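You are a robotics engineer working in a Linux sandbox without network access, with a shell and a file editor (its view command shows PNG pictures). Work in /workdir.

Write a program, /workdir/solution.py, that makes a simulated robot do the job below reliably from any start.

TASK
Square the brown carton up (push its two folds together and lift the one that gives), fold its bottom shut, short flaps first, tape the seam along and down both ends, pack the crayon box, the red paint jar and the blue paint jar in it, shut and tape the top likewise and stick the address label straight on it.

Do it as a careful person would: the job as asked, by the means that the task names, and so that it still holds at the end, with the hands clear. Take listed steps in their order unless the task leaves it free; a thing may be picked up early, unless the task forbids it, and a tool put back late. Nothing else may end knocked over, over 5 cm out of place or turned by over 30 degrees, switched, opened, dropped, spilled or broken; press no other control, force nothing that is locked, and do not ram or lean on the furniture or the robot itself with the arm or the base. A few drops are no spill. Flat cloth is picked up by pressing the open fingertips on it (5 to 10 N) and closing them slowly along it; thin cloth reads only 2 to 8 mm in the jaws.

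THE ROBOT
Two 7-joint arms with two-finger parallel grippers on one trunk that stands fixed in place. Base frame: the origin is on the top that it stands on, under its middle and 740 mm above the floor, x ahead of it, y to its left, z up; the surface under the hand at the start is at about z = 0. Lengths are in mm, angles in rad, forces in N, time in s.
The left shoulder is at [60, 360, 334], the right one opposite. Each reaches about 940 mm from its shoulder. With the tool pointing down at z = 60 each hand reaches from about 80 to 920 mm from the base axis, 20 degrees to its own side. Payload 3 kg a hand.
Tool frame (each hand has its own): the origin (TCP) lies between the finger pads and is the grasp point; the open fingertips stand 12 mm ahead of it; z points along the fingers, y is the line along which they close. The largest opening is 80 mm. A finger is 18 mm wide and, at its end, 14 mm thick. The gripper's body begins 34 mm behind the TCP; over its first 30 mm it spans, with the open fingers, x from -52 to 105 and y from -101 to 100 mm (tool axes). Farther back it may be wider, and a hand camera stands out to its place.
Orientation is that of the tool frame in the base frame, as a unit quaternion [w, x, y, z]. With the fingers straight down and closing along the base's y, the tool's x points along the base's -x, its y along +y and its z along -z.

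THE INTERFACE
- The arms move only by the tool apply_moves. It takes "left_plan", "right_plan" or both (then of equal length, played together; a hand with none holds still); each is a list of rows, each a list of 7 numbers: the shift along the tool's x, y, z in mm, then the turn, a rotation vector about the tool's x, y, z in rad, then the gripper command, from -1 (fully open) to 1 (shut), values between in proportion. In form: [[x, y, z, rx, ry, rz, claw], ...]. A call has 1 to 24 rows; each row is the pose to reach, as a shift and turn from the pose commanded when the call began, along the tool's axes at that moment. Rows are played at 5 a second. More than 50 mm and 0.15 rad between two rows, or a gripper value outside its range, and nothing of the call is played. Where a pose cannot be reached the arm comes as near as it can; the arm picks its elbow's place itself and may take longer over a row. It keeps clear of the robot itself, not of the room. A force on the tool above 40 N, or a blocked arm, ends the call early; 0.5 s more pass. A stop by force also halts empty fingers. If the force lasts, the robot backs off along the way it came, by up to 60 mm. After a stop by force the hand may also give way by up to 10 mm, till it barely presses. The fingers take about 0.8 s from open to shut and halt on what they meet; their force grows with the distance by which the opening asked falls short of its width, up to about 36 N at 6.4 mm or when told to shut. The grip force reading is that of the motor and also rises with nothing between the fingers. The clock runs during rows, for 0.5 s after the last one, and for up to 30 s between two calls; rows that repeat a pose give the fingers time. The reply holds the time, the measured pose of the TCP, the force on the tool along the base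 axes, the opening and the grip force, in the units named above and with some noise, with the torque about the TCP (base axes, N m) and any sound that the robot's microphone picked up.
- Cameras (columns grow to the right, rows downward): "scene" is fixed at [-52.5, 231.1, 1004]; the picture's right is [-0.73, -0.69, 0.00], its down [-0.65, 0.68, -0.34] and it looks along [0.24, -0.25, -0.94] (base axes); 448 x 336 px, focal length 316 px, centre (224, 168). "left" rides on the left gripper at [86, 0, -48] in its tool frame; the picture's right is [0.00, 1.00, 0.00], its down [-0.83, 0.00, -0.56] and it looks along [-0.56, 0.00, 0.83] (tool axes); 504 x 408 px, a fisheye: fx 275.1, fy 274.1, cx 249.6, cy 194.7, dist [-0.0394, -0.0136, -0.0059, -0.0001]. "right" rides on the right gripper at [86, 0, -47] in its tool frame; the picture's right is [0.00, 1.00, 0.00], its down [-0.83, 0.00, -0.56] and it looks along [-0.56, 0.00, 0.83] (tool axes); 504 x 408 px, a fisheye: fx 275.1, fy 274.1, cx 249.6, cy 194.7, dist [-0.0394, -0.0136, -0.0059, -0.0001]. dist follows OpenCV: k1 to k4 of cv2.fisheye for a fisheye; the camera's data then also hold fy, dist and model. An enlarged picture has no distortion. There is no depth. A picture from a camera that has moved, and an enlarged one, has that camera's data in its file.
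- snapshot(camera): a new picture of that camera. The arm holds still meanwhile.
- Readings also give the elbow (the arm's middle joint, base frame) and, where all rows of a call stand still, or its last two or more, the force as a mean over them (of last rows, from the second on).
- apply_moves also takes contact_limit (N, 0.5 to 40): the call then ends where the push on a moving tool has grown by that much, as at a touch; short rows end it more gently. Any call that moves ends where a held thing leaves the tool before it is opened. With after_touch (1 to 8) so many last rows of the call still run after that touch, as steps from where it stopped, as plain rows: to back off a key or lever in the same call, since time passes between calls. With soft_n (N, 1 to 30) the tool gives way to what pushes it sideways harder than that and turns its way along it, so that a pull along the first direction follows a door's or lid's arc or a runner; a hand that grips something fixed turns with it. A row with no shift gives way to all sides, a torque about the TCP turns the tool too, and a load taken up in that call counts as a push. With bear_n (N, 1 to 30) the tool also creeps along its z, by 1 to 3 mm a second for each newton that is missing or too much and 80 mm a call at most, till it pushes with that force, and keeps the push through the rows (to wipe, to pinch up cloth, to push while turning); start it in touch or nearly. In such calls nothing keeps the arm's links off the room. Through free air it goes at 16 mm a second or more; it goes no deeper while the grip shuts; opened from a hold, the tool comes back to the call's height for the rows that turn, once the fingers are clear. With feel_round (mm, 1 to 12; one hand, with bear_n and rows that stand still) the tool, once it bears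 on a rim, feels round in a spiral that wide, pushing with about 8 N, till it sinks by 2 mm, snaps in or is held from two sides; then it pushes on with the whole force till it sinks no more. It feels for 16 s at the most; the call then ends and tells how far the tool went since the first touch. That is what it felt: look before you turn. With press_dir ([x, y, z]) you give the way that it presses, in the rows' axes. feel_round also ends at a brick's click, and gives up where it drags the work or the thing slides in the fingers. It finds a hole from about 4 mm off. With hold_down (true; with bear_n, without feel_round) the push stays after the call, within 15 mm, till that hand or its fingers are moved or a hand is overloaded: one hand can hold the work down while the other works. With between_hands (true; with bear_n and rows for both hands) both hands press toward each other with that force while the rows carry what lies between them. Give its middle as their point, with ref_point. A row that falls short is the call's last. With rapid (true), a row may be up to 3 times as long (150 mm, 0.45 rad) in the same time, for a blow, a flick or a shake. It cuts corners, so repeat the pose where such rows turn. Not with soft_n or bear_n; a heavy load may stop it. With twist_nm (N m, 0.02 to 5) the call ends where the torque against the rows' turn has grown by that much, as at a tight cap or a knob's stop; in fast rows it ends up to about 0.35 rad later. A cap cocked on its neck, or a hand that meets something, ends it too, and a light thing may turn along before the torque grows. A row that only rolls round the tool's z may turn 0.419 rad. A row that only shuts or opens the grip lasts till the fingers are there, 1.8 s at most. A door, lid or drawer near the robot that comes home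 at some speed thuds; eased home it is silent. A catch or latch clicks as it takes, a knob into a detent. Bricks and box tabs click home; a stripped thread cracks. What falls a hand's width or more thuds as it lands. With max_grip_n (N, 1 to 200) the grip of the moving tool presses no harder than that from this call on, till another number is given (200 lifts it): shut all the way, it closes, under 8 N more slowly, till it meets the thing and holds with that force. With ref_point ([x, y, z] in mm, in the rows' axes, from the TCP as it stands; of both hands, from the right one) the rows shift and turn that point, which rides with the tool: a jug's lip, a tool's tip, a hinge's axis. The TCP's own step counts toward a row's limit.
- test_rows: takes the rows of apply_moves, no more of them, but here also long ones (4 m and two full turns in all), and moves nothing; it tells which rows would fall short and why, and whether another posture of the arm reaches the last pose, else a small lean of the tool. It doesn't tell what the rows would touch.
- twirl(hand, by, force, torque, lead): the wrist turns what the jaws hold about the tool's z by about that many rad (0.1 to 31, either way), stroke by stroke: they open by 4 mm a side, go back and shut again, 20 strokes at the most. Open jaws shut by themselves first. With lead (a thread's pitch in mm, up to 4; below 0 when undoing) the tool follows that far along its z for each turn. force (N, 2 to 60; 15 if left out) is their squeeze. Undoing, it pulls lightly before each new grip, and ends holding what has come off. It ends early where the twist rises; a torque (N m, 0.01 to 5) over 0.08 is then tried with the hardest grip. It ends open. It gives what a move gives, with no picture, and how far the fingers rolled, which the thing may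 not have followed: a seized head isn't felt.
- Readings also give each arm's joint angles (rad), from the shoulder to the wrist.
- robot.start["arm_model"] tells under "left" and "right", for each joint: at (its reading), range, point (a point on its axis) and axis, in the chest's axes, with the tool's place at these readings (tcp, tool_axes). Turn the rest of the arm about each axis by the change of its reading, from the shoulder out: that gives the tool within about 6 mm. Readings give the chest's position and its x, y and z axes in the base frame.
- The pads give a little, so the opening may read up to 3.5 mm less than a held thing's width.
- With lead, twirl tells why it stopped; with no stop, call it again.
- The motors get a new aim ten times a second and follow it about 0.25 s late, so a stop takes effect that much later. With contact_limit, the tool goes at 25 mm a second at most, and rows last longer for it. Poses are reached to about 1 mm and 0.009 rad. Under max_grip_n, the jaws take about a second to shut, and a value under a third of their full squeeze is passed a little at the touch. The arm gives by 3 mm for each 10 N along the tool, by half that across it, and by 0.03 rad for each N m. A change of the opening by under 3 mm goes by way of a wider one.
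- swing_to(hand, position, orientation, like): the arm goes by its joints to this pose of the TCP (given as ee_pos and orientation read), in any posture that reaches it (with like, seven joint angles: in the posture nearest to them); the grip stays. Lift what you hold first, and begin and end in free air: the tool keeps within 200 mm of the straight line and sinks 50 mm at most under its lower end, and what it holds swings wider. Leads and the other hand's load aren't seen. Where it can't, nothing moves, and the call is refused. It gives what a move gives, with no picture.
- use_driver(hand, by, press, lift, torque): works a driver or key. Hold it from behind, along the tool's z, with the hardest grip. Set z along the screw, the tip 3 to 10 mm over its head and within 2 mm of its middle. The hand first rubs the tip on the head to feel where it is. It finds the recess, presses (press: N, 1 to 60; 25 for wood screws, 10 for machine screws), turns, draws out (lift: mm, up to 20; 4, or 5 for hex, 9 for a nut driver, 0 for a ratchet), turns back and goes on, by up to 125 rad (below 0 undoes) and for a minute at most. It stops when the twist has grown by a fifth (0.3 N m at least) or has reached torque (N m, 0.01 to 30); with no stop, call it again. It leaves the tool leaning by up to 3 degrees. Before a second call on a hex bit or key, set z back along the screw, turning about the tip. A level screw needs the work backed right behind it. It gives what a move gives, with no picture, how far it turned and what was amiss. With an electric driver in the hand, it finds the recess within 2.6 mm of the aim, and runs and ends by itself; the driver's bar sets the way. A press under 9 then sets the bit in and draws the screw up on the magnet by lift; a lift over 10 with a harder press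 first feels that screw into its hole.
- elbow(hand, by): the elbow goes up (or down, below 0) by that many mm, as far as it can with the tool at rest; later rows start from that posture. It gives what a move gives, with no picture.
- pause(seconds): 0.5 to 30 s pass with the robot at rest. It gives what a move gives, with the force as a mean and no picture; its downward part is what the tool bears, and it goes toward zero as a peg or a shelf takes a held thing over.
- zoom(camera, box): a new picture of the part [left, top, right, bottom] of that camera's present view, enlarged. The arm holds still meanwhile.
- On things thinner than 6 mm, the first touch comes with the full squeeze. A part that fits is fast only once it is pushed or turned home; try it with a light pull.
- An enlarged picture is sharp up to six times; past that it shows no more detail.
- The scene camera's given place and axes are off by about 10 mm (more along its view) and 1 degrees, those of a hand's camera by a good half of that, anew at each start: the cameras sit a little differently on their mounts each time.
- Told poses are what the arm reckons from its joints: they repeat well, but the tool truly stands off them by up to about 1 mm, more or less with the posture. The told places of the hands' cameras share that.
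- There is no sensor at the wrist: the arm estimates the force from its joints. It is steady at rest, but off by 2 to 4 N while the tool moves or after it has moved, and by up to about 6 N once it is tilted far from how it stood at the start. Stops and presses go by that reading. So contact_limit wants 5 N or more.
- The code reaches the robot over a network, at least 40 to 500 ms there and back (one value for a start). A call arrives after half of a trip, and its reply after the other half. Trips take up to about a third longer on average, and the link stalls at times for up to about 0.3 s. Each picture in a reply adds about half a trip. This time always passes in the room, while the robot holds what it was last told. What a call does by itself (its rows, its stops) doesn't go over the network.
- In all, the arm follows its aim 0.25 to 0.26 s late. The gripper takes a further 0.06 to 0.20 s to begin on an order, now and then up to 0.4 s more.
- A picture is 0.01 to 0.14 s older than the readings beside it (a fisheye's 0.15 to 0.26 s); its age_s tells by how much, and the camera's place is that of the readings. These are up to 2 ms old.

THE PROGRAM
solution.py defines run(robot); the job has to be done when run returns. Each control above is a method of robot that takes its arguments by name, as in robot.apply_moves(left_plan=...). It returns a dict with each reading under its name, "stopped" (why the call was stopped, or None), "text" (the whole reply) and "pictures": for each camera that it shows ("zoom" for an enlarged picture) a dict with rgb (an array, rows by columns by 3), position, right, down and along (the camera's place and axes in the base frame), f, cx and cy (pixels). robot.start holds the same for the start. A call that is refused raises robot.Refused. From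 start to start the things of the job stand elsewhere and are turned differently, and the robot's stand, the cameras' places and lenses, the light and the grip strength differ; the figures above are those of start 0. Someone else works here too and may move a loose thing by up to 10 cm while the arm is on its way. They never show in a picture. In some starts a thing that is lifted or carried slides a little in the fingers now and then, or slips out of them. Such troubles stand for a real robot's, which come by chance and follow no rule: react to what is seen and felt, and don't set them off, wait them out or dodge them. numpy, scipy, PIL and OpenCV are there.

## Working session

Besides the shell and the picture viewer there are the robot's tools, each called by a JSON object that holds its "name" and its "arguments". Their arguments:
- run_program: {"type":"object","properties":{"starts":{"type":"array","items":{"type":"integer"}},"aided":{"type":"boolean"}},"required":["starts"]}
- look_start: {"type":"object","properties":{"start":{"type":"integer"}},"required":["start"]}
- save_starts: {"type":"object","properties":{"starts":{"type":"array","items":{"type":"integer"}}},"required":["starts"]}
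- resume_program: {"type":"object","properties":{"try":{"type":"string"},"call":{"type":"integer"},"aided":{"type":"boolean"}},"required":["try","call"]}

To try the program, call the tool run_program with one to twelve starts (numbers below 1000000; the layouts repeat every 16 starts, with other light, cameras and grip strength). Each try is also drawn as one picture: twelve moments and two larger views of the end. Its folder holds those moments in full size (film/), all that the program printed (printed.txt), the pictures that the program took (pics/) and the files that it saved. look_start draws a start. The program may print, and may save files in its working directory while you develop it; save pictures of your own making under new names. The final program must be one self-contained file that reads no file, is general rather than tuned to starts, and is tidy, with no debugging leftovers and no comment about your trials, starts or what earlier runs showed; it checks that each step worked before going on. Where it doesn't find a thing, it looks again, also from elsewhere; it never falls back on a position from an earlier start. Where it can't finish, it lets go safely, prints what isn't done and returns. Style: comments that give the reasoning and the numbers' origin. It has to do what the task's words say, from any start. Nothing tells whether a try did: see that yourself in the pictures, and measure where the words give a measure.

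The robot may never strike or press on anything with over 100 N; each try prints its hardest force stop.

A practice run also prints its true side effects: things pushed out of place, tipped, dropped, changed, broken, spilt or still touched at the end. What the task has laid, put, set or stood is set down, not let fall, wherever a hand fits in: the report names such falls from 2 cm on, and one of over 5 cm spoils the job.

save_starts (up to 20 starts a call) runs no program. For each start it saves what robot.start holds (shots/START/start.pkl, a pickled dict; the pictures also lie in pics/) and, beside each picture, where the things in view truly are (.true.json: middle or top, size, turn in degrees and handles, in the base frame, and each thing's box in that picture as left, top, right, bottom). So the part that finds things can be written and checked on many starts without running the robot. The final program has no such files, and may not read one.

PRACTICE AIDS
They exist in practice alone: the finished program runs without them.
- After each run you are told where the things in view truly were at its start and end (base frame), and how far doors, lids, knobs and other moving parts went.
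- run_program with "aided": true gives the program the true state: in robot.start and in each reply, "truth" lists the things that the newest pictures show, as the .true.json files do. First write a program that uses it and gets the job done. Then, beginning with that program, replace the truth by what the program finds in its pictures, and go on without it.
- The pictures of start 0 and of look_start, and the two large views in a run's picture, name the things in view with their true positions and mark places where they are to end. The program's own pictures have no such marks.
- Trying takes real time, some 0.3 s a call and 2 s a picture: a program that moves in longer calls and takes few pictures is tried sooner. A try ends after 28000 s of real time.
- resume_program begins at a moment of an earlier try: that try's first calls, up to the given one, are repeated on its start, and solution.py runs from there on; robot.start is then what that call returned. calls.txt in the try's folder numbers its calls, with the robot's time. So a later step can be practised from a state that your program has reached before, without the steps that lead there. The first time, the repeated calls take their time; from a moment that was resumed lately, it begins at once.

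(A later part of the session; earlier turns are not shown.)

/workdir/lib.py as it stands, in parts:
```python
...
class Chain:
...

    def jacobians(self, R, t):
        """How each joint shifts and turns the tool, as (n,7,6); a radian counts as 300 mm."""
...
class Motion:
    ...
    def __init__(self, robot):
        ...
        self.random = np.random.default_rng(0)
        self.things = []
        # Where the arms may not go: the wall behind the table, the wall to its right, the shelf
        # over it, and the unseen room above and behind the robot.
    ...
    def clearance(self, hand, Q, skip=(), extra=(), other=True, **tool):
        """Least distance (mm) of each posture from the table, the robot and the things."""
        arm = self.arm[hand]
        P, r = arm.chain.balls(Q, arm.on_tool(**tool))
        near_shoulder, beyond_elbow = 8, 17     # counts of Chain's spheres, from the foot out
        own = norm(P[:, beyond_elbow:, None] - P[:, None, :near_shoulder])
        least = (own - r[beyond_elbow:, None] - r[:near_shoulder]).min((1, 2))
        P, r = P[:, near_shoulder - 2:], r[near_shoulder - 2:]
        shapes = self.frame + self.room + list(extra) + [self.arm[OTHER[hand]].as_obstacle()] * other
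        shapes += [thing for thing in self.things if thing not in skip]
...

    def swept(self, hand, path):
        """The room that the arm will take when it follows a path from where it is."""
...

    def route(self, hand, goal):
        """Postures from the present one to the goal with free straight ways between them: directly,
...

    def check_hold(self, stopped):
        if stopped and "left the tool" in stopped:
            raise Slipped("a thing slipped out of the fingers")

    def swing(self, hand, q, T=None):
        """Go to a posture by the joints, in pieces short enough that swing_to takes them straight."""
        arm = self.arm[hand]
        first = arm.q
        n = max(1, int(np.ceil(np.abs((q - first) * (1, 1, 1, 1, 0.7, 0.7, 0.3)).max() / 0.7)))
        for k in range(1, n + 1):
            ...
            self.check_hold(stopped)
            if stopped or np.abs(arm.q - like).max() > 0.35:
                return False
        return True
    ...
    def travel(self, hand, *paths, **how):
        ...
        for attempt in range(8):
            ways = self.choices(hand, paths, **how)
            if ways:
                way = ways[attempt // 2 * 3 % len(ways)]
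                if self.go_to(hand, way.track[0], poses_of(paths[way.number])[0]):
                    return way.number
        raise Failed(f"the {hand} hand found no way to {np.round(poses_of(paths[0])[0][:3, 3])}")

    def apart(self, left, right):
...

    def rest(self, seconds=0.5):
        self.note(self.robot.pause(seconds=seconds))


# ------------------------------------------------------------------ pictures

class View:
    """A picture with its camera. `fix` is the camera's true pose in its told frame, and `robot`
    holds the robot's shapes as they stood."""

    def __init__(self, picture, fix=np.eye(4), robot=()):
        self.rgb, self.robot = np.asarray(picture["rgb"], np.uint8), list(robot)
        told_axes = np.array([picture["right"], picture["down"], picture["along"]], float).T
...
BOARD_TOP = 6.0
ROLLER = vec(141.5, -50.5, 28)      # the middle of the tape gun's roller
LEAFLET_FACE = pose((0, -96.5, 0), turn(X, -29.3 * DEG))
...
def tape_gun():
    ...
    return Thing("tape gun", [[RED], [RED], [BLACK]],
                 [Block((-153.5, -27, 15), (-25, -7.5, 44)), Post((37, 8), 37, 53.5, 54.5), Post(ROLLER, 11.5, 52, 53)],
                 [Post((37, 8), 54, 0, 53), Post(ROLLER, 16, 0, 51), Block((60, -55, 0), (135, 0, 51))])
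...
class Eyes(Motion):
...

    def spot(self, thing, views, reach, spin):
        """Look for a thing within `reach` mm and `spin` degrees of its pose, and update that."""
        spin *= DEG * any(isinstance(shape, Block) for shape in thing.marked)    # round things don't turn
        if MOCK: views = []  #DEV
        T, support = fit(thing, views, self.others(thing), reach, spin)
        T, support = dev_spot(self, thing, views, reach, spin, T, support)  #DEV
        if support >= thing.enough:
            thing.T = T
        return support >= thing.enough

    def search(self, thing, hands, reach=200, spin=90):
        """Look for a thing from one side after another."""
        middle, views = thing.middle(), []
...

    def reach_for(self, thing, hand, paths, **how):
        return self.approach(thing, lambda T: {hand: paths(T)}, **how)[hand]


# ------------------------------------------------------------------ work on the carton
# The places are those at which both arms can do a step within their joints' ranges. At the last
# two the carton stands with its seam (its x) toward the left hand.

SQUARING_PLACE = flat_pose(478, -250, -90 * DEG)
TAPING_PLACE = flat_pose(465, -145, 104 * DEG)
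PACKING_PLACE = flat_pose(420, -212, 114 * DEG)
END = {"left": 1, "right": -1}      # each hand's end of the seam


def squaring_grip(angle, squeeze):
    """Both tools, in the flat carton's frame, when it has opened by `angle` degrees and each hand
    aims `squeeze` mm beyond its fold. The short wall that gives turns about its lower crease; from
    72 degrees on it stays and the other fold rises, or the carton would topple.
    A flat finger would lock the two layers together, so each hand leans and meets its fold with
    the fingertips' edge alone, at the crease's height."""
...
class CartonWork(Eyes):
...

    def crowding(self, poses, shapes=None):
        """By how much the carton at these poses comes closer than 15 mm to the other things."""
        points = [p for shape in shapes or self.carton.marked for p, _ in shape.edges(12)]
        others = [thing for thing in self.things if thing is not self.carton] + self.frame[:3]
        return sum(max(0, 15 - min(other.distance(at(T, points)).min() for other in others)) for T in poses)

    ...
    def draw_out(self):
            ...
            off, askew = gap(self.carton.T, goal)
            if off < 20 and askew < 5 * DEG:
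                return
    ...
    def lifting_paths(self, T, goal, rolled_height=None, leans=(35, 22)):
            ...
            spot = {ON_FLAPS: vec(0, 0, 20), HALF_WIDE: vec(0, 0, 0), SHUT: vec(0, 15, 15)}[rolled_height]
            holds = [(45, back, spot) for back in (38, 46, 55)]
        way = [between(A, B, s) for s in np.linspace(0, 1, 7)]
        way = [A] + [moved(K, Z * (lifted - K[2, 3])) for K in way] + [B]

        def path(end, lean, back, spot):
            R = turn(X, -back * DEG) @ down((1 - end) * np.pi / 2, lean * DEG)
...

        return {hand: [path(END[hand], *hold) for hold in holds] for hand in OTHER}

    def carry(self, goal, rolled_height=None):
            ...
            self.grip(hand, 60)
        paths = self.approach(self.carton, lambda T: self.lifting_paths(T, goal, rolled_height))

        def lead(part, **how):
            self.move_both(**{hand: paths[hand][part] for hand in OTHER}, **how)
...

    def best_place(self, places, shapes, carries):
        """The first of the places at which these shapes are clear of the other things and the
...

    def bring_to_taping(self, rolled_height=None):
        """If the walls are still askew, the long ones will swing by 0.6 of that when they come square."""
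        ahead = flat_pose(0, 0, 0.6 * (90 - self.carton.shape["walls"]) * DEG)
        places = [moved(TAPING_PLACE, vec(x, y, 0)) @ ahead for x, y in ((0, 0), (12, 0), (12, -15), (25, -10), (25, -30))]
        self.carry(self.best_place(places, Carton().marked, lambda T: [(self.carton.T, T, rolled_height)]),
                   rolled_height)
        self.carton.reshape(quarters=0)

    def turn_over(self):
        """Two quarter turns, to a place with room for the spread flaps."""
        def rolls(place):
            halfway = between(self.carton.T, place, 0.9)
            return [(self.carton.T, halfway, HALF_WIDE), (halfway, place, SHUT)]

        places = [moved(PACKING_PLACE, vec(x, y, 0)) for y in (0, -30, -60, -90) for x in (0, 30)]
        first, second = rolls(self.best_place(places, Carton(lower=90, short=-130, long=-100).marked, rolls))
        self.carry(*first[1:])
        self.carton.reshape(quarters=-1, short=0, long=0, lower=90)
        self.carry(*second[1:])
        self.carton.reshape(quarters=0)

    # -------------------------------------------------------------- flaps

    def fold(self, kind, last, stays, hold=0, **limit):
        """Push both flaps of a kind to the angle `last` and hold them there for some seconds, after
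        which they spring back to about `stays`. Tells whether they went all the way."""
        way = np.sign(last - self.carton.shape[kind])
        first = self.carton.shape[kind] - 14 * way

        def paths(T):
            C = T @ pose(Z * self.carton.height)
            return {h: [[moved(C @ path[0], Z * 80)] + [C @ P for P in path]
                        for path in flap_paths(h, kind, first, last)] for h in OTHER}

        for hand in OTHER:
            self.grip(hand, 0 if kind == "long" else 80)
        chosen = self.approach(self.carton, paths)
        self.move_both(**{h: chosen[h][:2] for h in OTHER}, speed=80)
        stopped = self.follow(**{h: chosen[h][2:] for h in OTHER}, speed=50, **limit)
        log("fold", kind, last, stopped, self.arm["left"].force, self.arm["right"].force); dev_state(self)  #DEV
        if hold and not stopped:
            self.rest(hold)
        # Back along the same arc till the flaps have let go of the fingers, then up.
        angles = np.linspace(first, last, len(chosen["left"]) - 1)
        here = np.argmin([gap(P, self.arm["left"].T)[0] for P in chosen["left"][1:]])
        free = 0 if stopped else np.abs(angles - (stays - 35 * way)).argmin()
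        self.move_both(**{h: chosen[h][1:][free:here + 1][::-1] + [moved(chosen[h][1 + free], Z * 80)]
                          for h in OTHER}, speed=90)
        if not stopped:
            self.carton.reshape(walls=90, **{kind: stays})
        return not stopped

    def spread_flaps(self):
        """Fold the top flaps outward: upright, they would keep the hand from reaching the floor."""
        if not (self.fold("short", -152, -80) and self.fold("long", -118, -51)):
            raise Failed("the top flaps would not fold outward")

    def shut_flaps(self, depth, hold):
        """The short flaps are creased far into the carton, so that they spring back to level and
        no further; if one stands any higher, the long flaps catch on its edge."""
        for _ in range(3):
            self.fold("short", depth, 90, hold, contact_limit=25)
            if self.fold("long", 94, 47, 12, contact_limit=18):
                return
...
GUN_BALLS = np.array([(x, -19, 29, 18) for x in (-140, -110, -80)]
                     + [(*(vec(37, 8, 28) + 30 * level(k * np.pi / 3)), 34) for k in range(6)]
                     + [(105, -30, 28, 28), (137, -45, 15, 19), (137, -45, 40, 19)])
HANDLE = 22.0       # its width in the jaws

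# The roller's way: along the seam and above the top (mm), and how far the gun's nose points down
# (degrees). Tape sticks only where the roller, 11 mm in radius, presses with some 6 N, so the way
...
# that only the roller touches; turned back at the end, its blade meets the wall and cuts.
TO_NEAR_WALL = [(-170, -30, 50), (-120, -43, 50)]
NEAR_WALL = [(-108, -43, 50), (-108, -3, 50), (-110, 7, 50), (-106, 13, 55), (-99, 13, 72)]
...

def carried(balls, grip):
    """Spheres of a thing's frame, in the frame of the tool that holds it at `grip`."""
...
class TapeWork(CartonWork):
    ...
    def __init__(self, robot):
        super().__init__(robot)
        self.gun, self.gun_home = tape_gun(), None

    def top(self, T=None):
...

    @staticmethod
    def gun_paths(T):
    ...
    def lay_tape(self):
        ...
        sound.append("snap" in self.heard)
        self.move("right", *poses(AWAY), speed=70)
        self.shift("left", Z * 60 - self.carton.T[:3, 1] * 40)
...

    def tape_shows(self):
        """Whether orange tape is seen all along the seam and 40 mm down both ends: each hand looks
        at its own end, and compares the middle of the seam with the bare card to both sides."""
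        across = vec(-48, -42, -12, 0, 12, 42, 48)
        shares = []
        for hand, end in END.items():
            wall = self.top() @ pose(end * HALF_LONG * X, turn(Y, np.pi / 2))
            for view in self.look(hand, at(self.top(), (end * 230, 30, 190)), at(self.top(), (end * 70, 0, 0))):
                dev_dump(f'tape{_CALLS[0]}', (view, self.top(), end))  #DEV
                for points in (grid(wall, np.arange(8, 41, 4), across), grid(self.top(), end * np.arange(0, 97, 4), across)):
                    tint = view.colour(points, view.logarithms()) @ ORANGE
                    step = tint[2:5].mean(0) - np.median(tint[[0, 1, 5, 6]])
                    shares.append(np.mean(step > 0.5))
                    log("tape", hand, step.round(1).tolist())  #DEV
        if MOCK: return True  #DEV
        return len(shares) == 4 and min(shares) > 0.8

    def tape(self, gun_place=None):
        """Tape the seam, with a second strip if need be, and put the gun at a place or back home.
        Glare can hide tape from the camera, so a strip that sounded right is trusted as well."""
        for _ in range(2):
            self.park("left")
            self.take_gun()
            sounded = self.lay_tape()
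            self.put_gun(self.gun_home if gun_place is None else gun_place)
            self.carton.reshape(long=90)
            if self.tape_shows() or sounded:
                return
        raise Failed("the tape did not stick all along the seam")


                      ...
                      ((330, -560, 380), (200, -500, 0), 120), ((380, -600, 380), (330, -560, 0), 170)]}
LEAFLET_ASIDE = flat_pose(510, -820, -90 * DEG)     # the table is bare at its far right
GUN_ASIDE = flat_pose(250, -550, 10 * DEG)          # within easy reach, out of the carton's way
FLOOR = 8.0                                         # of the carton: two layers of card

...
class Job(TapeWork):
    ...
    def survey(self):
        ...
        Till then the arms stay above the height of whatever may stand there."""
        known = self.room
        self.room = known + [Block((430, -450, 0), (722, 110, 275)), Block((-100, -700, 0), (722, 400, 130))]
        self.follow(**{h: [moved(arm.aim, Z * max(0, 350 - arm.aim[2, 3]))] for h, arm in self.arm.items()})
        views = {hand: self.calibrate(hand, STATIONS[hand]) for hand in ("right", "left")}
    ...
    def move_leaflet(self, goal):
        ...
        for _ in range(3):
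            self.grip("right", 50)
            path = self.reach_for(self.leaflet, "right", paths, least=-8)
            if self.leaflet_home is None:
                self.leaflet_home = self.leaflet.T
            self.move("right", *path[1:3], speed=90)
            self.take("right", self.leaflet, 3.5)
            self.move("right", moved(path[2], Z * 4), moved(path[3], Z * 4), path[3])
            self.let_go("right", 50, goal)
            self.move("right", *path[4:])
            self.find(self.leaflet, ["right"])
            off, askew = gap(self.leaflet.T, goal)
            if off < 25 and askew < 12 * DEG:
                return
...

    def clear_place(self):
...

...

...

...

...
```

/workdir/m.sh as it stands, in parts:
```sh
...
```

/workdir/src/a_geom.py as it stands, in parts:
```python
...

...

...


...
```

```bash
cd /workdir && python3 lg.py 054_start29 2 109 135 | grep -v choices | cut -c1-120 | head -24; echo; cat runs/054_*/log.txt | grep -c " swing "; cat runs/054_*/log.txt | grep " refused " | cut -d' ' -f3-16 | cut -c1-90 | sort | head -40; cat runs/054_*/log.txt | grep " swing " | awk '$(NF-1)>0.3' | cut -d' ' -f3- | sort | head -30
```

```text
== runs/054_start29
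109 s STATE back B=4 front B=4 left B=38 right B=39
110 s rows left t 250.6 [365.3 -168.5 312.7] err [1.86 0.44 1.17] 0.01 F [-1.10 0.70 -2.40] w 0.00 q [1.08 0.05 -0.02 2.
110 s rows right t 250.6 [580.5 -124.9 310.4] err [-1.06 1.66 -1.13] 0.01 F [0.00 -0.20 1.00] w 0.00 q [0.28 0.17 0.04 1
111 s rows left t 252.3 [365.3 -168.6 313.2] err [1.86 0.34 1.67] 0.01 F [-0.50 0.70 -2.00] w 80.0 q [1.08 0.05 -0.02 2.
112 s rows right t 253.8 [580.5 -125.0 310.6] err [-1.06 1.56 -0.93] 0.01 F [-0.50 -0.10 1.10] w 80.0 q [0.28 0.17 0.04 
113 s swing right [531.4 -249.4 281.1] q [0.21 -0.03 -0.08 2.22 0.33 1.16 -0.71] off 0.09 None
114 s swing right [530.3 -249.2 261.3] q [0.21 -0.00 -0.07 2.25 0.34 1.11 -0.73] off 0.09 None
115 s swing left [408.1 -102.9 288.3] q [0.99 0.02 -0.07 2.28 0.12 0.53 0.32] off 0.30 None
116 s swing left [437.3 -35.9 261.3] q [0.92 -0.01 -0.13 2.37 0.40 0.53 0.62] off 0.60 None
117 s swing right [530.5 -249.5 261.5] q [0.21 -0.01 -0.07 2.25 0.34 1.11 -0.73] off 0.00 None
118 s swing left [437.3 -36.1 261.3] q [0.92 -0.01 -0.13 2.37 0.40 0.53 0.62] off 0.52 None
119 s swing right [530.5 -249.4 261.5] q [0.21 -0.01 -0.07 2.25 0.34 1.11 -0.73] off 0.00 None
120 s swing left [437.3 -36.1 261.3] q [0.92 -0.01 -0.13 2.37 0.40 0.53 0.62] off 0.63 None
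121 s swing right [530.5 -249.4 261.5] q [0.21 -0.01 -0.07 2.25 0.34 1.11 -0.73] off 0.08 None
122 s swing left [437.3 -36.1 261.3] q [0.92 -0.01 -0.13 2.37 0.40 0.53 0.62] off 0.36 None
123 s swing right [530.5 -249.5 261.5] q [0.21 -0.01 -0.07 2.25 0.34 1.11 -0.73] off 0.11 None
124 s swing left [437.3 -36.1 261.3] q [0.92 -0.01 -0.13 2.37 0.40 0.53 0.62] off 0.36 None
125 s swing right [530.5 -249.5 261.5] q [0.21 -0.01 -0.07 2.25 0.34 1.11 -0.73] off 0.11 None
126 s swing left [437.3 -36.1 261.3] q [0.92 -0.01 -0.13 2.37 0.40 0.53 0.62] off 0.43 None

947
right [-1.00 1.38 2.54 2.85 -2.42 1.02 -0.04] it found no way there; nothing
right [-1.32 0.29 2.23 2.46 1.81 -0.17 0.32] it found no way there; nothing
right [-1.77 -0.09 0.57 2.65 -1.50 -0.29 -1.84] it found no way there; nothing
right [0.13 -0.61 -0.79 2.57 1.74 -0.10 -0.44] it found no way there; nothing
right [1.37 -0.74 -1.79 2.06 -2.39 -0.42 1.89] it found no way there; nothing
right [1.45 -0.82 -1.93 2.18 -2.25 -0.43 1.72] it found no way there; nothing
left [437.3 -35.9 261.3] q [0.92 -0.01 -0.13 2.37 0.40 0.53 0.62] off 0.60 None
left [437.3 -36.1 261.3] q [0.92 -0.01 -0.13 2.37 0.40 0.53 0.62] off 0.36 None
left [437.3 -36.1 261.3] q [0.92 -0.01 -0.13 2.37 0.40 0.53 0.62] off 0.36 None
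left [437.3 -36.1 261.3] q [0.92 -0.01 -0.13 2.37 0.40 0.53 0.62] off 0.43 None
left [437.3 -36.1 261.3] q [0.92 -0.01 -0.13 2.37 0.40 0.53 0.62] off 0.52 None
left [437.3 -36.1 261.3] q [0.92 -0.01 -0.13 2.37 0.40 0.53 0.62] off 0.63 None
right [231.2 -572.1 132.3] q [-2.44 0.25 0.90 2.78 -2.28 -0.43 -2.55] off 0.03 stopped (right hand): the held thing left the tool
right [390.5 -639.3 193.3] q [0.43 -1.51 -2.09 2.77 -1.23 0.00 0.67] off 1.17 None
right [391.0 -639.2 474.2] q [0.28 -1.39 -1.14 2.77 -0.54 0.27 0.88] off 0.32 None
right [468.3 -447.1 142.6] q [-0.11 0.02 -0.09 2.59 -0.04 0.66 0.64] off 0.48 None
right [537.8 -448.1 190.1] q [-1.81 1.21 1.11 2.34 -2.23 -0.23 1.32] off 0.34 None
right [620.0 -360.8 329.4] q [0.03 -0.03 -0.19 2.21 0.87 0.93 -1.61] off 0.37 None
```

```bash
cd /workdir && cat > hb.py <<'E'
from ft import *
o=''
for f in sorted(sys.argv[1:]):
    th,v,T,t=pickle.load(open(f,'rb'))
    if th.name!='tape gun': continue
    hub=Thing('hub',[RED],[Post((37,8),36,53.9,54.1)],T=T); v.robot=[]
    F,s=fit(hub,[v],[],12,0,T[:3,:3][:,[2,0,1]]); D=inv(T)@F
    o+=f"{f[14:-4]} {s:.2f} ({D[0,3]:.1f},{D[2,3]:.1f})"+(" t%.1f"%at(inv(T),t['centre'])[0] if t else '')+' | '
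print(o)
E
python3 hb.py runs/054_*/held*.pkl
```

```text
16/held123 0.92 (-3.0,-1.0) t-0.5 | 16/held136 0.97 (-1.2,1.0) t0.2 | 16/held160 0.92 (-2.2,0.8) t-0.6 | 16/held332 0.97 (0.2,0.7) t2.2 | 16/held345 0.96 (1.5,1.7) t2.7 | 18/held122 0.97 (1.0,1.0) t0.2 | 18/held136 0.97 (0.0,-1.0) t1.7 | 18/held158 0.91 (-1.0,-1.2) t0.8 | 18/held338 0.97 (-0.5,1.0) t0.3 | 18/held350 0.97 (0.0,-1.3) t1.1 | 18/held372 0.91 (-1.0,-2.2) t0.9 | 18/held406 0.97 (-0.3,1.7) t-0.0 | 18/held420 0.97 (0.0,0.2) t0.6 | 22/held125 0.95 (1.5,0.8) t2.4 | 22/held141 0.98 (1.0,2.2) t1.8 | 22/held164 0.90 (0.8,1.7) t1.9 | 22/held339 0.92 (0.2,0.0) t1.5 | 22/held352 0.98 (0.5,1.5) t1.1 | 22/held375 0.90 (-0.3,0.5) t0.4 | 23/held134 0.75 (-2.5,-1.2) t-2.5 | 23/held154 0.97 (-2.2,1.3) t-1.5 | 26/held128 0.86 (1.0,-6.3) t4.7 | 26/held142 0.97 (-1.8,-4.0) t3.8 | 26/held168 0.81 (-1.0,-6.5) t3.6 | 28/held126 0.82 (-0.8,0.7) t-1.0 | 28/held140 0.69 (-1.2,-0.7) t-1.1 | 
```

```bash
cd /workdir && python3 - <<'E'
from ed import sub
def cut(p,a,b,new):
    import glob; f=glob.glob(f'/workdir/src/{p}_*')[0]; s=open(f).read(); i=s.index(a); j=s.index(b,i) if b else len(s); open(f,'w').write(s[:i]+new+s[j:])
open('ed.py','a').write('''def cut(p,a,b,new):
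    import glob; f=glob.glob(f'/workdir/src/{p}_*')[0]; s=open(f).read(); i=s.index(a); j=s.index(b,i) if b else len(s); open(f,'w').write(s[:i]+new+s[j:])
''')
# ---- motion
sub('a','''class Slipped(Failed):
    """What a hand held has left its fingers."""


''','')
cut('c','    def check_hold','    def swing','''    def check_hold(self, stopped):
        """If a held thing has slipped out, expect it under the hand, to be looked for there."""
        for hand, arm in self.arm.items():
            if arm.held and stopped and f"({hand} hand): the held thing left" in stopped:
                T, self.fallen = arm.T @ inv(arm.held_at), arm.held
                self.let_go(hand, 80, flat_pose(*T[:2, 3], yaw_of(T), arm.held.T[2, 3]))
                raise Failed(f"the {self.fallen.name} slipped out of the fingers")

''')
sub('c',"        self.things = []\n","        self.things, self.fallen = [], None\n")
sub('c','''        arm = self.arm[hand]
        self.grip(hand, opening)
        arm.held.T = T
        self.things.append(arm.held)
        arm.held, arm.load = None, NO_LOAD
''','''        arm = self.arm[hand]
        arm.held.T = T
        self.things.append(arm.held)
        arm.held, arm.load = None, NO_LOAD
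        self.grip(hand, opening)
''')
sub('c','''            if stopped or np.abs(arm.q - like).max() > 0.35:
                return False''','''            # Where two joints lie in line they can share a turn in another way, which does no harm.
            same_shape = norm(arm.chain.elbow(arm.q) - arm.chain.elbow(like)) < 30
            if stopped or np.abs(arm.q - like).max() > (1.0 if same_shape else 0.35):
                return False''')
sub('b','''    def jacobians(''','''    def elbow(self, q):
        R, t = self.links(q)
        return R[0, 3] @ self.point[3] + t[0, 3]

    def jacobians(''')
sub('c','''    def rest(self, seconds=0.5):
        self.note(self.robot.pause(seconds=seconds))
''','''    def rest(self, seconds=0.5):
        self.note(self.robot.pause(seconds=seconds))

    def rise(self, hand):
        """Lift the hand out of its work: straight up, as far as the arm has room."""
        arm = self.arm[hand]
        track = self.track(hand, [moved(arm.aim, Z * z) for z in range(20, 101, 20)])
        room = self.clearance(hand, track, skip=self.things)
        free = np.cumprod(room[1:] > min(room[0] - 3, 10)).sum()
        if free and arm.aim[2, 3] < 280:
            self.follow(**{hand: [moved(arm.aim, Z * 20 * free)]}, speed=80)
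''')
cut('c','    def swept','    def route','''    def track(self, hand, path):
        """The postures that the arm will pass when it follows a path from where it is."""
        arm = self.arm[hand]
        track = [arm.q]
        for T in densify([arm.aim] + path, 40, 0.2)[1:]:
            track.append(arm.chain.solve(track[-1], T, 8)[0][0])
        return np.array(track)

    def swept(self, hand, path):
        return self.arm[hand].as_obstacle(self.track(hand, path))

''')
sub('c',"            ways = self.choices(hand, paths, **how)\n            if ways:\n                way = ways[attempt // 2 * 3 % len(ways)]\n                if self.go_to(hand, way.track[0], poses_of(paths[way.number])[0]):\n                    return way.number\n",
"            ways = self.choices(hand, paths, **how)\n            if not ways:\n                break\n            way = ways[attempt // 2 * 3 % len(ways)]\n            if self.go_to(hand, way.track[0], poses_of(paths[way.number])[0]):\n                return way.number\n")
# ---- eyes: insist
sub('f','''    def reach_for(self, thing, hand, paths, **how):
        return self.approach(thing, lambda T: {hand: paths(T)}, **how)[hand]
''','''    def reach_for(self, thing, hand, paths, **how):
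        return self.approach(thing, lambda T: {hand: paths(T)}, **how)[hand]

    def insist(self, action, *arguments, tries=4):
        """Repeat an action that fails. Each action begins from whatever state it finds."""
        for tries_left in reversed(range(tries)):
            try:
                if self.fallen:
                    self.find(self.fallen)
                    self.fallen = None
                return action(*arguments)
            except Failed as why:
                log("FAILED", why, " > ".join(f.name for f in traceback.extract_tb(sys.exc_info()[2])[1:]))  #DEV
                if not tries_left:
                    raise
                print(f"Trying again, as {why}.")
                for hand in ("right", "left"):
                    self.rise(hand)
''')
# ---- carton
sub('g','''        others = [thing for thing in self.things if thing is not self.carton] + self.frame[:3]
''','''        others = self.others(self.carton) + self.frame[:3]
''')
sub('g','''    def crowding(''','''    def spot(self, thing, views, reach, spin):
        """Till the flaps lock them, the carton's walls give at every touch: fit their angle too."""
        if thing is self.carton and 45 < thing.shape["walls"] < 90:
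            if MOCK: views = []  #DEV
            angles = range(65, 90, 3)
            supports = [fit(thing.variant(walls=a), views, self.others(thing), reach, spin * DEG)[1] for a in angles]
            if max(supports) >= thing.enough:
                thing.reshape(walls=angles[np.convolve(supports, (1, 3, 1), "same").argmax()])
            log("walls", thing.shape["walls"])  #DEV
        return super().spot(thing, views, reach, spin)

    def crowding(''')
sub('g',"if off < 20 and askew < 5 * DEG:","if off < 25 and askew < 13 * DEG:")
cut('g',"        def path(end, lean, back, spot):","        return {hand: [path(END","""        askew = (self.carton.shape["walls"] - 90) * DEG * np.interp(range(len(way)), (1, 5), (1, 0))

        def path(end, lean, back, spot):
            tool = placed(turn(X, -back * DEG) @ down((1 - end) * np.pi / 2, lean * DEG), (-9, 0, TIP), spot)

            def off_wall(mm, slant=0.0):
                return pose(end * (HALF_LONG + mm) * X, turn(Y, slant)) @ tool

            pressing = [K @ off_wall(-4.5, slant) for K, slant in zip(way, askew)]      # about 10 N
            return [A @ off_wall(mm, askew[0]) for mm in (45, 9)] + pressing + [B @ off_wall(mm) for mm in (4, 45)]

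""")
sub('g',"for K in way] + [B]\n\n","for K in way] + [B]\n")
sub('g',"""end leaning with it.\"\"\"""","""end leaning with it. Walls that
        are askew are pressed square on the way.\"\"\"""")
cut('g',"        def lead(part, **how):","    def best_place","""        apart = unit(np.array(paths["left"]) - paths["right"] + 1e-9)

        def lead(steps, closer, **how):
            \"\"\"Go through these steps, each hand so many mm closer to the other; gives their squeeze.\"\"\"
            self.move_both(**{h: [moved(paths[h][k], -END[h] * closer * apart[k]) for k in steps] for h in OTHER}, **how)
            return (self.arm["left"].force - self.arm["right"].force) @ apart[steps[-1]] / 2

        idle = lead([1], 0)
        for closer in (0, 1.5, 3, 4.5):
            if lead([2], closer, speed=25) - idle > 5.5:
                break
            if MOCK: break  #DEV
        else:
            lead([0], 0)
            raise Failed("the hands did not get hold of the carton")
        log("squeeze", closer, (self.arm["left"].force - self.arm["right"].force) @ apart[2] / 2 - idle)  #DEV
        try:
            lead(range(3, len(apart) - 3), closer, speed=90, spin=0.5)
        except Failed:      # back the way they came, so as not to let it fall
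            here = np.argmin([gap(P, self.arm["left"].T) @ vec(1, 200) for P in paths["left"]])
            lead(range(max(here, 2), 1, -1), closer, speed=50, spin=0.4)
            lead([0], 0)
            raise
        log("squeeze", closer, (self.arm["left"].force - self.arm["right"].force) @ apart[-3] / 2 - idle)  #DEV
        lead([-3], closer, speed=55)
        self.carton.T = goal
        lead([-2, -1], 0, speed=55)

""")
sub('g','''goal, rolled_height))

        apart = unit(np.array(paths["left"]) - paths["right"] + 1e-9)''','''goal, rolled_height))
        apart = unit((np.array(paths["left"]) - paths["right"])[:, :3, 3])''')
cut('g',"    def bring_to_taping","    # -------------------------------------------------------------- flaps",'''    def bring_to_taping(self, rolled_height=None):
        places = [moved(TAPING_PLACE, vec(x, y, 0)) for x, y in ((0, 0), (12, 0), (12, -15), (25, -10), (25, -30))]
        self.carry(self.best_place(places, Carton().marked, lambda T: [(self.carton.T, T, rolled_height)]),
                   rolled_height)

    def stand_bottom_up(self):
        self.bring_to_taping(ON_FLAPS)
        self.carton.reshape(quarters=0)

    def turn_over(self):
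        """Two quarter turns, to a place with room for the spread flaps."""
        def rolls(place):
            if self.carton.shape["quarters"]:
                return [(self.carton.T, place, SHUT)]
            halfway = between(self.carton.T, place, 0.9)
            return [(self.carton.T, halfway, HALF_WIDE), (halfway, place, SHUT)]

        places = [moved(PACKING_PLACE, vec(x, y, 0)) for y in (0, -30, -60, -90) for x in (0, 30)]
        for _, goal, height in rolls(self.best_place(places, Carton(lower=90, short=-130, long=-100).marked, rolls)):
            self.carry(goal, height)
            self.carton.reshape(quarters=0 if height == SHUT else -1, short=0, long=0, lower=90)

''')
cut('g',"    def fold(self",None,'''    def fold(self, kind, last, stays, hold=0, **limit):
        """Push both flaps of a kind toward the angle `last` and hold them there for some seconds,
        after which they spring back to about `stays`. Gives the angle that they were pushed to."""
        way = np.sign(last - self.carton.shape[kind])
        first = self.carton.shape[kind] - 14 * way

        def with_way_in(path, beside):
            """The finger comes down well outside a flap that leans outward, and then goes under it."""
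            return [moved(path[0], beside + Z * 80), moved(path[0], beside)] + path

        def paths(T):
            C, outward = T @ pose(Z * self.carton.height), (Y if kind == "long" else X) * 16 * (first < -30)
            return {h: [[C @ P for P in with_way_in(path, END[h] * outward)]
                        for path in flap_paths(h, kind, first, last)] for h in OTHER}

        for hand in OTHER:
            self.grip(hand, 0 if kind == "long" else 80)
        chosen = self.approach(self.carton, paths, least=-8)
        self.move_both(**{h: chosen[h][:3] for h in OTHER}, speed=80)
        arcs = {h: chosen[h][2:] for h in OTHER}
        stopped = self.follow(**{h: arcs[h][1:] for h in OTHER}, speed=50, **limit)
        angles = np.linspace(first, last, len(arcs["left"]))
        here = np.argmin([gap(P, self.arm["left"].aim)[0] for P in arcs["left"]])
        log("fold", kind, last, stopped, angles[here], self.arm["left"].force, self.arm["right"].force); dev_state(self)  #DEV
        creased = (angles[here] - stays) * way > 30
        if creased and hold:
            self.rest(30 if stopped else hold)
        # Back along the same arc till the flaps have let go of the fingers, then up.
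        free = np.abs(angles - (stays - 35 * way)).argmin() if creased else 0
        self.move_both(**{h: arcs[h][free:here + 1][::-1] + [moved(arcs[h][free], Z * 80)] for h in OTHER}, speed=90)
        if creased:
            self.carton.reshape(walls=90, **{kind: stays})
        return creased

    def spread_flaps(self):
        """Fold the top flaps outward: upright, they would keep the hand from reaching the floor."""
        for kind, last, stays in (("short", -152, -77), ("long", -118, -51)):
            if self.carton.shape[kind] != stays and not self.fold(kind, last, stays):
                raise Failed("the top flaps would not fold outward")
        self.park("right")

    def short_flaps_lie(self):
        """A flap that lies over the opening is three times as bright as the gap beside it or more."""
        lid, steps = self.carton.T @ pose(Z * (self.carton.height + HINGE["short"][2] + 2)), []
        for view, end in itertools.product([self.view(hand) for hand in OTHER], END.values()):
            eye, light = view.T[:3, 3], []
            for xs in (np.arange(50, 76, 5), np.arange(-12, 13, 5)):
                p = grid(lid, end * xs, np.arange(-50, 51, 10))
                shown = view.sees(p) & (self.carton.entry(eye, unit(p - eye)) > norm(p - eye) - 3)
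                light.append(view.colour(p, view.logarithms())[shown, 0])
            if min(map(len, light)) > 10:
                steps.append(np.median(light[0]) - np.median(light[1]))
        log("lie", steps)  #DEV
        if MOCK: return True  #DEV
        return all(step > 0.55 for step in steps)

    def shut_flaps(self, depth, hold):
        """The short flaps are creased far into the carton, so that they spring back to level and
        no further; if one stands any higher, the long flaps catch on its edge."""
        for _ in range(4):
            before = self.carton.shape["short"]
            if not self.fold("short", depth, 90, hold, contact_limit=30):
                continue
            if not self.short_flaps_lie():
                self.carton.reshape(short=max(min(before, 0) - 20, -110))
            elif self.fold("long", 94, 47, 12, contact_limit=18):
                return
            else:
                self.carton.reshape(short=75, long=max(self.carton.shape["long"], -20))
                depth, hold = min(depth + 6, 164), 30
        raise Failed("the flaps would not fold shut")

''')
sub('g',"Gives the angle that they were pushed to.","Tells whether they went far enough for that.")
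# ---- tape
cut('h',"TO_NEAR_WALL =","def carried",'''TO_NEAR_WALL = [(-170, -20, 50), (-120, -34, 50)]
NEAR_WALL = [(-108, -34, 50), (-108, -3, 50)]
NEAR_CORNER = [(-112, 8, 50), (-109, 16, 55), (-99, 17, 72)]
TOP_BEGIN = [(-93, 8, 76), (-68, 8, 85), (-40, 8, 88)]
TOP_REST = [(0, 7, 120), (60, 6, 130), (98, 6, 130), (110, 8, 130), (118, 6, 142), (120, -8, 155)]
FAR_WALL = [(108, -8, 155), (108, -42, 155)]
CUT = [(109, -42, 140), (110, -42, 134), (112, -42, 130), (113, -42, 127), (114, -42, 124), (115, -42, 120)]
AWAY = [(135, -35, 130), (170, -10, 140), (170, 60, 130)]


''')
cut('h',"    @staticmethod","    def tape_shows",'''    def within_reach(self, T):
        """The pose beside T at which the gun can be held. The middle of the hand, which reaches
        101 mm to either side, must stay 208 mm from the axis of the arm's foot."""
        def shortfall(U):
            return max(0, 208 - norm((at(U @ GUN_GRIP, -65 * Z) - self.arm["right"].chain.shoulder)[:2]))
        return min((T @ pose(Y * side * d) for d in range(0, 25, 4) for side in (-1, 1)), key=shortfall)

    def gun_paths(self, T):
        """Near the arm's foot the hand has to come in from farther out."""
        G = self.within_reach(T) @ GUN_GRIP
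        return [[moved(G, d), moved(G, Z * 45), G] for d in ((60, -60, 100), (100, -30, 100), (30, -100, 100))]

    def hub_in_hand(self):
        """Where the held gun's hub is seen, in the tool frame; None if it is far from its place."""
        arm, view = self.arm["right"], self.view("right")
        view.robot = []
        hub = Thing("hub", [RED], [Post(HUB, 36, 53.9, 54.1)], T=arm.T @ inv(GUN_GRIP))
        T, support = fit(hub, [view], [], 12, 0, hub.T[:3, [2, 0, 1]])      # the jaws leave it two ways to slide
        log("hub", support, (inv(hub.T) @ T)[:3, 3]); dev_held(self, "right")  #DEV
        if MOCK: return np.zeros(3)  #DEV
        return at(inv(arm.T) @ T, (*HUB, 54)) if support > 0.45 else None

    def gun_has_slid(self):
        hub = self.hub_in_hand()
        return hub is None or self.hub_at_grasp is None or norm(hub - self.hub_at_grasp) > 5

    def take_gun(self):
        """If the gun lies too near the arm's foot, the inner finger draws it out as the jaws shut."""
        self.grip("right", 80)
        path = self.reach_for(self.gun, "right", self.gun_paths, least=-8, fingers=False)
        if self.gun_home is None:
            self.gun_home = self.gun.T
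        self.move("right", *path[1:], speed=70)
        self.follow(right=[(path[-1], opening) for opening in np.linspace(80, HANDLE, 10)])
        self.gun.T = path[-1] @ inv(GUN_GRIP)
        self.take("right", self.gun, HANDLE, carried(GUN_BALLS, GUN_GRIP))
        self.hub_at_grasp = self.hub_in_hand()
        self.move("right", *path[1::-1], speed=70)

    def put_gun(self, place):
        if not self.arm["right"].held:
            self.take_gun()
        paths = self.gun_paths(moved(place, Z * 1.5))       # the gun sags by that much in the grip
        path = paths[self.travel("right", *paths, least=-8, fingers=False, load=NO_LOAD)]
        self.move("right", path[1], speed=70)
        self.follow(right=path[2:], speed=40, contact_limit=15)
        self.let_go("right", 46, self.within_reach(place))
        self.move("right", *path[1::-1])
        self.find(self.gun, ["right"])

    def return_gun(self):
        self.put_gun(self.gun_home)
        off, askew = gap(self.gun.T, self.gun_home)
        if off > 36 or askew > 15 * DEG:
            raise Failed("the tape gun does not lie where it was found")

    def lay_tape(self):
        """Lay one strip; tells whether it was heard to unroll all the way and to be cut."""
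        arm, roller = self.arm["right"], at(inv(GUN_GRIP), ROLLER)

        def poses(way, offset=(0, 0, 0)):
            return [self.top() @ placed(turn(Y, a * DEG) @ axes(Y, x=X), ROLLER, vec(s, 0, z) + offset) @ GUN_GRIP
                    for s, z, a in way]

        def press(way, inward, depth):
            """Begin a way, and give the offset to it at which the arm gives by `depth`. A weak grip
            gives as well: the handle pries the jaws open, by 1 mm for some 5 mm at the roller."""
            offset = np.zeros(3)
            for _ in range(5):
                self.move("right", *poses(way[:1], offset), speed=30)
                give = (at(arm.aim, roller) - at(arm.T, roller)) @ self.carton.T[:3, :3] @ inward
                missing = depth - give - 5 * max(0, arm.width - unloaded)
                log("press", way[0], offset, missing, arm.force @ self.carton.T[:3, :3], arm.width)  #DEV
                if MOCK: return offset  #DEV
                if abs(missing) < 1.4:
                    break
                offset = offset + inward * np.clip(0.8 * missing, -4, 3)
            return offset

        def roll(way, offset):
            self.heard = []
            self.move("right", *poses(way, offset), speed=40)
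            log("rolled", way[-1], at(inv(self.top()) @ arm.T, roller), arm.force @ self.carton.T[:3, :3], self.heard)  #DEV
            return "rip" in self.heard

        def closing(T):
            return [[(self.top(T) @ P, opening) for P, opening in closing_path(camera)] for camera in (1, -1)]

        def at_edge(lean):
            edge = self.top() @ placed(down(-np.pi / 2, lean * DEG), (9, 0, TIP), (10, -65, 0))
            return [moved(edge, Z * 30), moved(edge, -Z * 4)]

        first, second = TO_NEAR_WALL + NEAR_WALL + NEAR_CORNER + TOP_BEGIN, TOP_REST + FAR_WALL + CUT + AWAY
        beside = {"skip": [self.carton], "other": False, "least": -6}
        self.park("left")
        if arm.held:
            self.put_gun(GUN_ASIDE)     # to take it anew after a mishap
        self.take_gun()
        self.grip("left", 80)
        self.travel("right", poses(first + second), **beside)
        holding = self.reach_for(self.carton, "left", closing, extra=[self.swept("right", poses(first))], **beside)
        self.move("left", *holding[:2], speed=90)
        self.move("left", *holding[2:], speed=40)
        log("holding", self.arm["left"].force)  #DEV
        if self.gun_has_slid():
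            raise Failed("the tape gun slid in the fingers")
        self.move("right", *poses(TO_NEAR_WALL), speed=70)
        sound = [roll(NEAR_WALL + NEAR_CORNER, press(NEAR_WALL, X, 6.5))]
        offset = press(TOP_BEGIN, -Z, 3.5)
        sound.append(roll(TOP_BEGIN, offset))
        # This much tape holds the flaps, so the left hand can clear the seam and hold the top's edge.
        self.carton.reshape(long=90)
        edges, beside["extra"] = [at_edge(lean) for lean in (34, 29, 24)], [self.swept("right", poses(second))]
        ways = self.choices("left", edges, **beside)
        holding = edges[ways[0].number if ways else -1]
        self.move("left", moved(self.arm["left"].aim, Z * 30), (holding[0], 70))
        self.travel("left", holding, **beside)
        self.move("left", holding[1], speed=30)
        log("holding", self.arm["left"].force)  #DEV
        sound.append(roll(TOP_REST, offset))
        offset = press(FAR_WALL, -X, 6.5)
        sound.append(roll(FAR_WALL, offset))
        self.heard = []
        for P in poses(CUT, offset):
            if "snap" not in self.heard:
                self.move("right", P, speed=30)
        sound.append("snap" in self.heard)
        self.move("right", *poses(AWAY[:2]), speed=70)
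        self.move("left", holding[0])
        log("sound", sound)  #DEV
        return all(sound)

''')
sub('h',"        self.gun, self.gun_home = tape_gun(), None\n","        self.gun, self.gun_home, self.hub_at_grasp = tape_gun(), None, None\n")
sub('h',"HANDLE = 22.0       # its width in the jaws\n","HANDLE = 22.0                                   # its width in the jaws\nGUN_ASIDE = flat_pose(250, -550, 10 * DEG)      # within easy reach, out of the carton's way\n")
sub('i',"GUN_ASIDE = flat_pose(250, -550, 10 * DEG)          # within easy reach, out of the carton's way\n","")
sub('h',"(*(vec(37, 8, 28) +","(*(vec(*HUB, 28) +")
sub('e',"ROLLER = vec(141.5, -50.5, 28)      # the middle of the tape gun's roller","HUB, ROLLER = vec(37, 8), vec(141.5, -50.5, 28)     # the middles of the tape gun's roll and roller")
sub('e',"Post((37, 8),","Post(HUB,",0)
sub('h',"poses(AWAY[:2])","poses(AWAY)")
cut('h',"    def tape_shows",None,'''    def tape_shows(self):
        """Whether orange tape is seen all along the seam and down both ends: each hand looks at its
        own end, and compares the middle of the seam with the bare card to both sides."""
        views = [view for hand, end in END.items()
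                 for view in self.look(hand, at(self.top(), (end * 230, 30, 190)), at(self.top(), (end * 70, 0, 0)))]
        if len(views) < 2 or not self.spot(self.carton, views, 30, 12):
            return False
        across, shares = vec(-48, -42, -12, 0, 12, 42, 48), []
        for view, end in zip(views, END.values()):
            dev_dump(f'tape{_CALLS[0]}_{end}', (view, self.top(), end))  #DEV
            wall = self.top() @ pose(end * HALF_LONG * X, turn(Y, np.pi / 2))
            for points in (grid(wall, np.arange(8, 37, 4), across), grid(self.top(), end * np.arange(0, 97, 4), across)):
                tint = view.colour(points, view.logarithms()) @ ORANGE
                step = tint[2:5].mean(0) - np.median(tint[[0, 1, 5, 6]], 0)
                shares.append(np.mean(step > 0.25))
                log("tape", end, step.round(1).tolist())  #DEV
        if MOCK: return True  #DEV
        return min(shares) > 0.8

    def tape(self, put_away):
        """Tape the seam, with a second strip if need be. Glare can hide tape from the camera, so a
        strip that sounded right is trusted as well."""
        for _ in range(2):
            sounded = self.insist(self.lay_tape)
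            self.insist(put_away)
            if self.tape_shows() or sounded:
                return
        raise Failed("the tape did not stick all along the seam")

''')
# ---- job
sub('i',"flat_pose(510, -820,","flat_pose(515, -835,")
cut('i',"        for _ in range(3):\n            self.grip(\"right\", 50)","    def clear_place",'''        self.grip("right", 50)
        path = self.reach_for(self.leaflet, "right", paths, least=-8)
        if self.leaflet_home is None:
            self.leaflet_home = self.leaflet.T
        self.move("right", *path[1:3], speed=90)
        self.take("right", self.leaflet, 3.5)
        self.follow(right=[moved(path[2], Z * 4), moved(path[3], Z * 4), path[3]])
        short = self.arm["right"].aim @ inv(path[3])        # of the goal, if the arm was stopped
        self.let_go("right", 50, short @ goal)
        self.move("right", *[short @ P for P in path[4:]])
        self.find(self.leaflet, ["right"])
        off, askew = gap(self.leaflet.T, goal)
        if off > 25 or askew > 12 * DEG:
            raise Failed("the leaflet did not stay where it was put")

    def return_leaflet(self):
        self.park("left")
        self.move_leaflet(self.leaflet_home)

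''')
cut('i',"        for _ in range(6):\n            self.grip(\"left\", 72)","    # -------------------------------------------------------------- the label",'''        if self.arm["left"].held:
            self.travel("left", *stowing(self.carton.T), skip=[self.carton], least=-8)
        elif not self.is_packed(item):
            self.grip("left", 72)
            path = self.reach_for(item, "left", picking, skip=[item, self.board, self.carton], least=-3)
            self.move("left", *path[:2], speed=80)
            self.take("left", item, how.width, carried(balls, grip))
            self.move("left", path[2], speed=100)
            self.move("left", moved(between(path[2], path[3], 0.4), Z * 0.6 * (path[3] - path[2])[2, 3]), path[3])
        if self.arm["left"].held:
            if not self.find(self.carton, ["left"]):
                self.travel("left", *stowing(self.carton.T), skip=[self.carton], least=-8)
            dev_held(self, "left")  #DEV
            above, inside, end = stowing(self.carton.T)[0]
            self.move("left", above, inside)
            self.touch("left", -Z * 66, speed=20)
            resting = self.carton.T @ how.slot
            self.let_go("left", how.width + 8, flat_pose(*resting[:2, 3], yaw_of(resting), FLOOR))
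            self.move("left", above, speed=100)
            self.find(item, ["left"])
        log("item at", at(inv(self.carton.T), item.T[:3, 3]))  #DEV
        if not self.is_packed(item):
            raise Failed(f"the {item.name} is not in the carton")
        self.things.remove(item)

''')
cut('i',"    def steps(self)",None,'''    def steps(self):
        """What there is to do: its name, the action and that action's arguments."""
        return [("find the things", self.survey),
                ("move the leaflet aside", self.move_leaflet, LEAFLET_ASIDE),
                ("square the carton", self.square),
                ("stand it bottom up", self.stand_bottom_up),
                ("fold the bottom shut", self.shut_flaps, 156, 3),
                ("tape the bottom", self.tape, lambda: self.put_gun(GUN_ASIDE)),
                ("turn the carton over", self.turn_over),
                ("spread the top flaps", self.spread_flaps),
                *[(f"pack the {item.name}", self.pack, item) for item in self.items],
                ("fold the top shut", self.shut_flaps, 160, 15),
                ("bring the carton to the taping place", self.bring_to_taping),
                ("tape the top and put the gun back", self.tape, self.return_gun),
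                ("stick the label on", self.stick_label),
                ("take the carton off the leaflet's place", self.clear_place),
                ("put the leaflet back", self.return_leaflet)]

    def set_down(self, hand):
        """Lower what the hand holds till it rests, over bare table if it can get there, and let go."""
        arm = self.arm[hand]
        lying = arm.held.T @ arm.held_at
        spots = [pose((x, y, lying[2, 3] - arm.held.T[2, 3]), lying[:3, :3])
                 for x in (300, 420, 540) for y in END[hand] * vec(60, 200, 480)]
        with contextlib.suppress(Failed):
            self.travel(hand, *[[moved(T, Z * 100), moved(T, Z * 30)] for T in spots])
        self.touch(hand, -Z * arm.aim[2, 3], speed=25)
        self.let_go(hand, 80, arm.T @ inv(arm.held_at))

    def clear_hands(self):
        for hand, arm in self.arm.items():
            with contextlib.suppress(Failed):
                if arm.held:
                    self.set_down(hand)
                self.rise(hand)
                self.park(hand)


def run(robot):
    job = Job(robot)
    steps = job.steps()
    try:
        while steps:
            job.insist(*steps[0][1:])
            steps.pop(0)
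        print("The carton is packed, taped and labelled.")
    except (Failed, robot.Refused) as why:
        print(f"Stopped, as {why}. Not done: {'; '.join(step[0] for step in steps)}.")
    job.clear_hands()
''')
sub('dev',"for k, (name, step) in","for k, (name, *step) in")
sub('dev',"            step()\n","            job.insist(*step)\n")
sub('dev',"        log('DONE'","        job.clear_hands()\n        log('DONE'")
sub('a',"import copy\n","import contextlib\nimport copy\n")
sub('i',"""        known = self.room
        self.room = known + [""","""        self.things = []
        self.unseen = [""")
sub('i',"        self.room = known\n","        self.unseen = []\n")
sub('c',"self.frame + self.room + list(extra)","self.frame + self.room + self.unseen + list(extra)")
sub('c',"self.things, self.fallen = [], None","self.things, self.unseen, self.fallen = [], [], None")
E
python3 build.py t/full.py && sed -i 's/-e "Failed:"/-e FAILED -e CRASH/' m.sh && time ./m.sh 4 10
```

```text
== 4
s3 place [465.0 -145.0] 104.0 6;s5 CRASH > > tape:sounded = self.insist(self.lay_tape) > insist:return action(*arguments) > lay_tape:sound = [roll(NEAR_;
== 10
s3 place [465.0 -145.0] 104.0 6;s5 CRASH > > tape:sounded = self.insist(self.lay_tape) > insist:return action(*arguments) > lay_tape:sound = [roll(NEAR_;
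real	0m44.018s
user	1m11.208s
sys	0m3.609s
```

```bash
cd /workdir && grep CRASH v/mock4.txt | cut -c150-600; grep -n "unloaded" src/h_tape.py
```

```text
(NEAR_ > press:missing = depth - give - 5 * max(0, arm.width - un NameError("name 'unloaded' is not defined")
123:                missing = depth - give - 5 * max(0, arm.width - unloaded)
```

```bash
cd /workdir && python3 - <<'E'
from ed import *
sub('h','''            raise Failed("the tape gun slid in the fingers")
''','''            raise Failed("the tape gun slid in the fingers")
        unloaded = arm.width
''')
cut('h',"    def tape(self",None,'''    def tape(self, put_away):
        """Glare can hide tape from the camera, so a strip that sounded right is trusted as well."""
        sounded = self.lay_tape()
        self.insist(put_away)
        if not (self.tape_shows() or sounded):
            raise Failed("the tape did not stick all along the seam")

''')
E
python3 build.py t/full.py && time ./m.sh 4 10; grep -h "CRASH" v/mock{4,10}.txt | cut -c100-600
```

```text
== 4
s3 place [465.0 -145.0] 104.0 6;s6 place [420.0 -212.0] 114.0 2.54;s6 place [450.0 -212.0] 114.0 -5.97;s6 place [420.0 -242.0] 114.0 2.61;s6 place [450.0 -242.0] 114.0 1.75;s6 place [420.0 -272.0] 114.0 0.77;s6 place [450.0 -272.0] 114.0 1.95;s6 place [420.0 -302.0] 114.0 1.60;s6 place [450.0 -302.0] 114.0 0.86;s6 left (2 joint@(0, 4)/24);s12 place [465.0 -145.0] 104.0 6;s14 right (3 other0@(5, 41)/6);s15 place [300.0 -130.0] 100.0 6;s16 DONE 736.7 real 98 cpu 91;
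== 10
s3 place [465.0 -145.0] 104.0 6;s6 place [420.0 -212.0] 114.0 -15.9;s6 place [450.0 -212.0] 114.0 -5.95;s6 place [420.0 -242.0] 114.0 -14.6;s6 place [450.0 -242.0] 114.0 -5.95;s6 place [420.0 -272.0] 114.0 -15.4;s6 place [450.0 -272.0] 114.0 -5.95;s6 place [420.0 -302.0] 114.0 1.32;s6 place [450.0 -302.0] 114.0 0.52;s6 left (2 joint@(0, 4)/24);s6 right (5 room0@(25, 16)/26);s12 place [465.0 -145.0] 104.0 6;s14 right (3 other0@(5, 41)/6);s15 place [300.0 -190.0] 100.0 6;s16 DONE 755.5 real 123 cpu 111;
real	2m3.420s
user	3m12.733s
sys	0m9.526s
```

```bash
cd /workdir && python3 - <<'E'
from ed import *
sub('g',"holds = [(45, back, spot) for back in (38, 46, 55)]","holds = [(45, back, spot) for back in (31, 38, 46, 55)]")
E
python3 build.py t/full.py && cat > s16.py <<'E'
from mock import *
import lib; lib.log=lambda *a,**k:None
j=Job(Spy(Mock(1))); j.leaflet.T=LEAFLET_ASIDE; j.things=[j.leaflet]
for a in j.arm.values(): a.opening=60
j.carton=Carton(short=90,long=90)
for yaw in (100,104,108):
    T=flat_pose(465,-145,yaw*DEG); o=f'{yaw}'; H=between(T,PACKING_PLACE,.9)
    for h in OTHER:
      for p in j.lifting_paths(T,H,HALF_WIDE)[h]:
        w=j.choices(h,[p],-99,other=False)
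        o+=f' | {h[0]} '+(f'{w[0].margin:.0f} {dev_why(j,h,w[0].track,other=False)}' if w else '-')
    print(o)
E
python3 s16.py
```

```text
100 | l -1 table@(21, 38)/24 | l 7 joint@(3, 4)/24 | l - | l - | r -6 room0@(23, 16)/24 | r 5 room0@(23, 16)/24 | r 19 table@(23, 37)/24 | r 24 joint@(5, 3)/24
104 | l -1 table@(20, 38)/24 | l 3 joint@(0, 4)/24 | l - | l - | r -8 room0@(23, 16)/24 | r 3 room0@(23, 16)/24 | r 18 room0@(23, 16)/24 | r 28 joint@(5, 3)/24
108 | l -1 table@(20, 38)/24 | l 6 joint@(0, 4)/24 | l 0 joint@(0, 4)/24 | l 4 joint@(0, 4)/24 | r -10 room0@(23, 16)/24 | r 1 room0@(23, 16)/24 | r 17 room0@(23, 16)/24 | r 31 joint@(5, 3)/24
```

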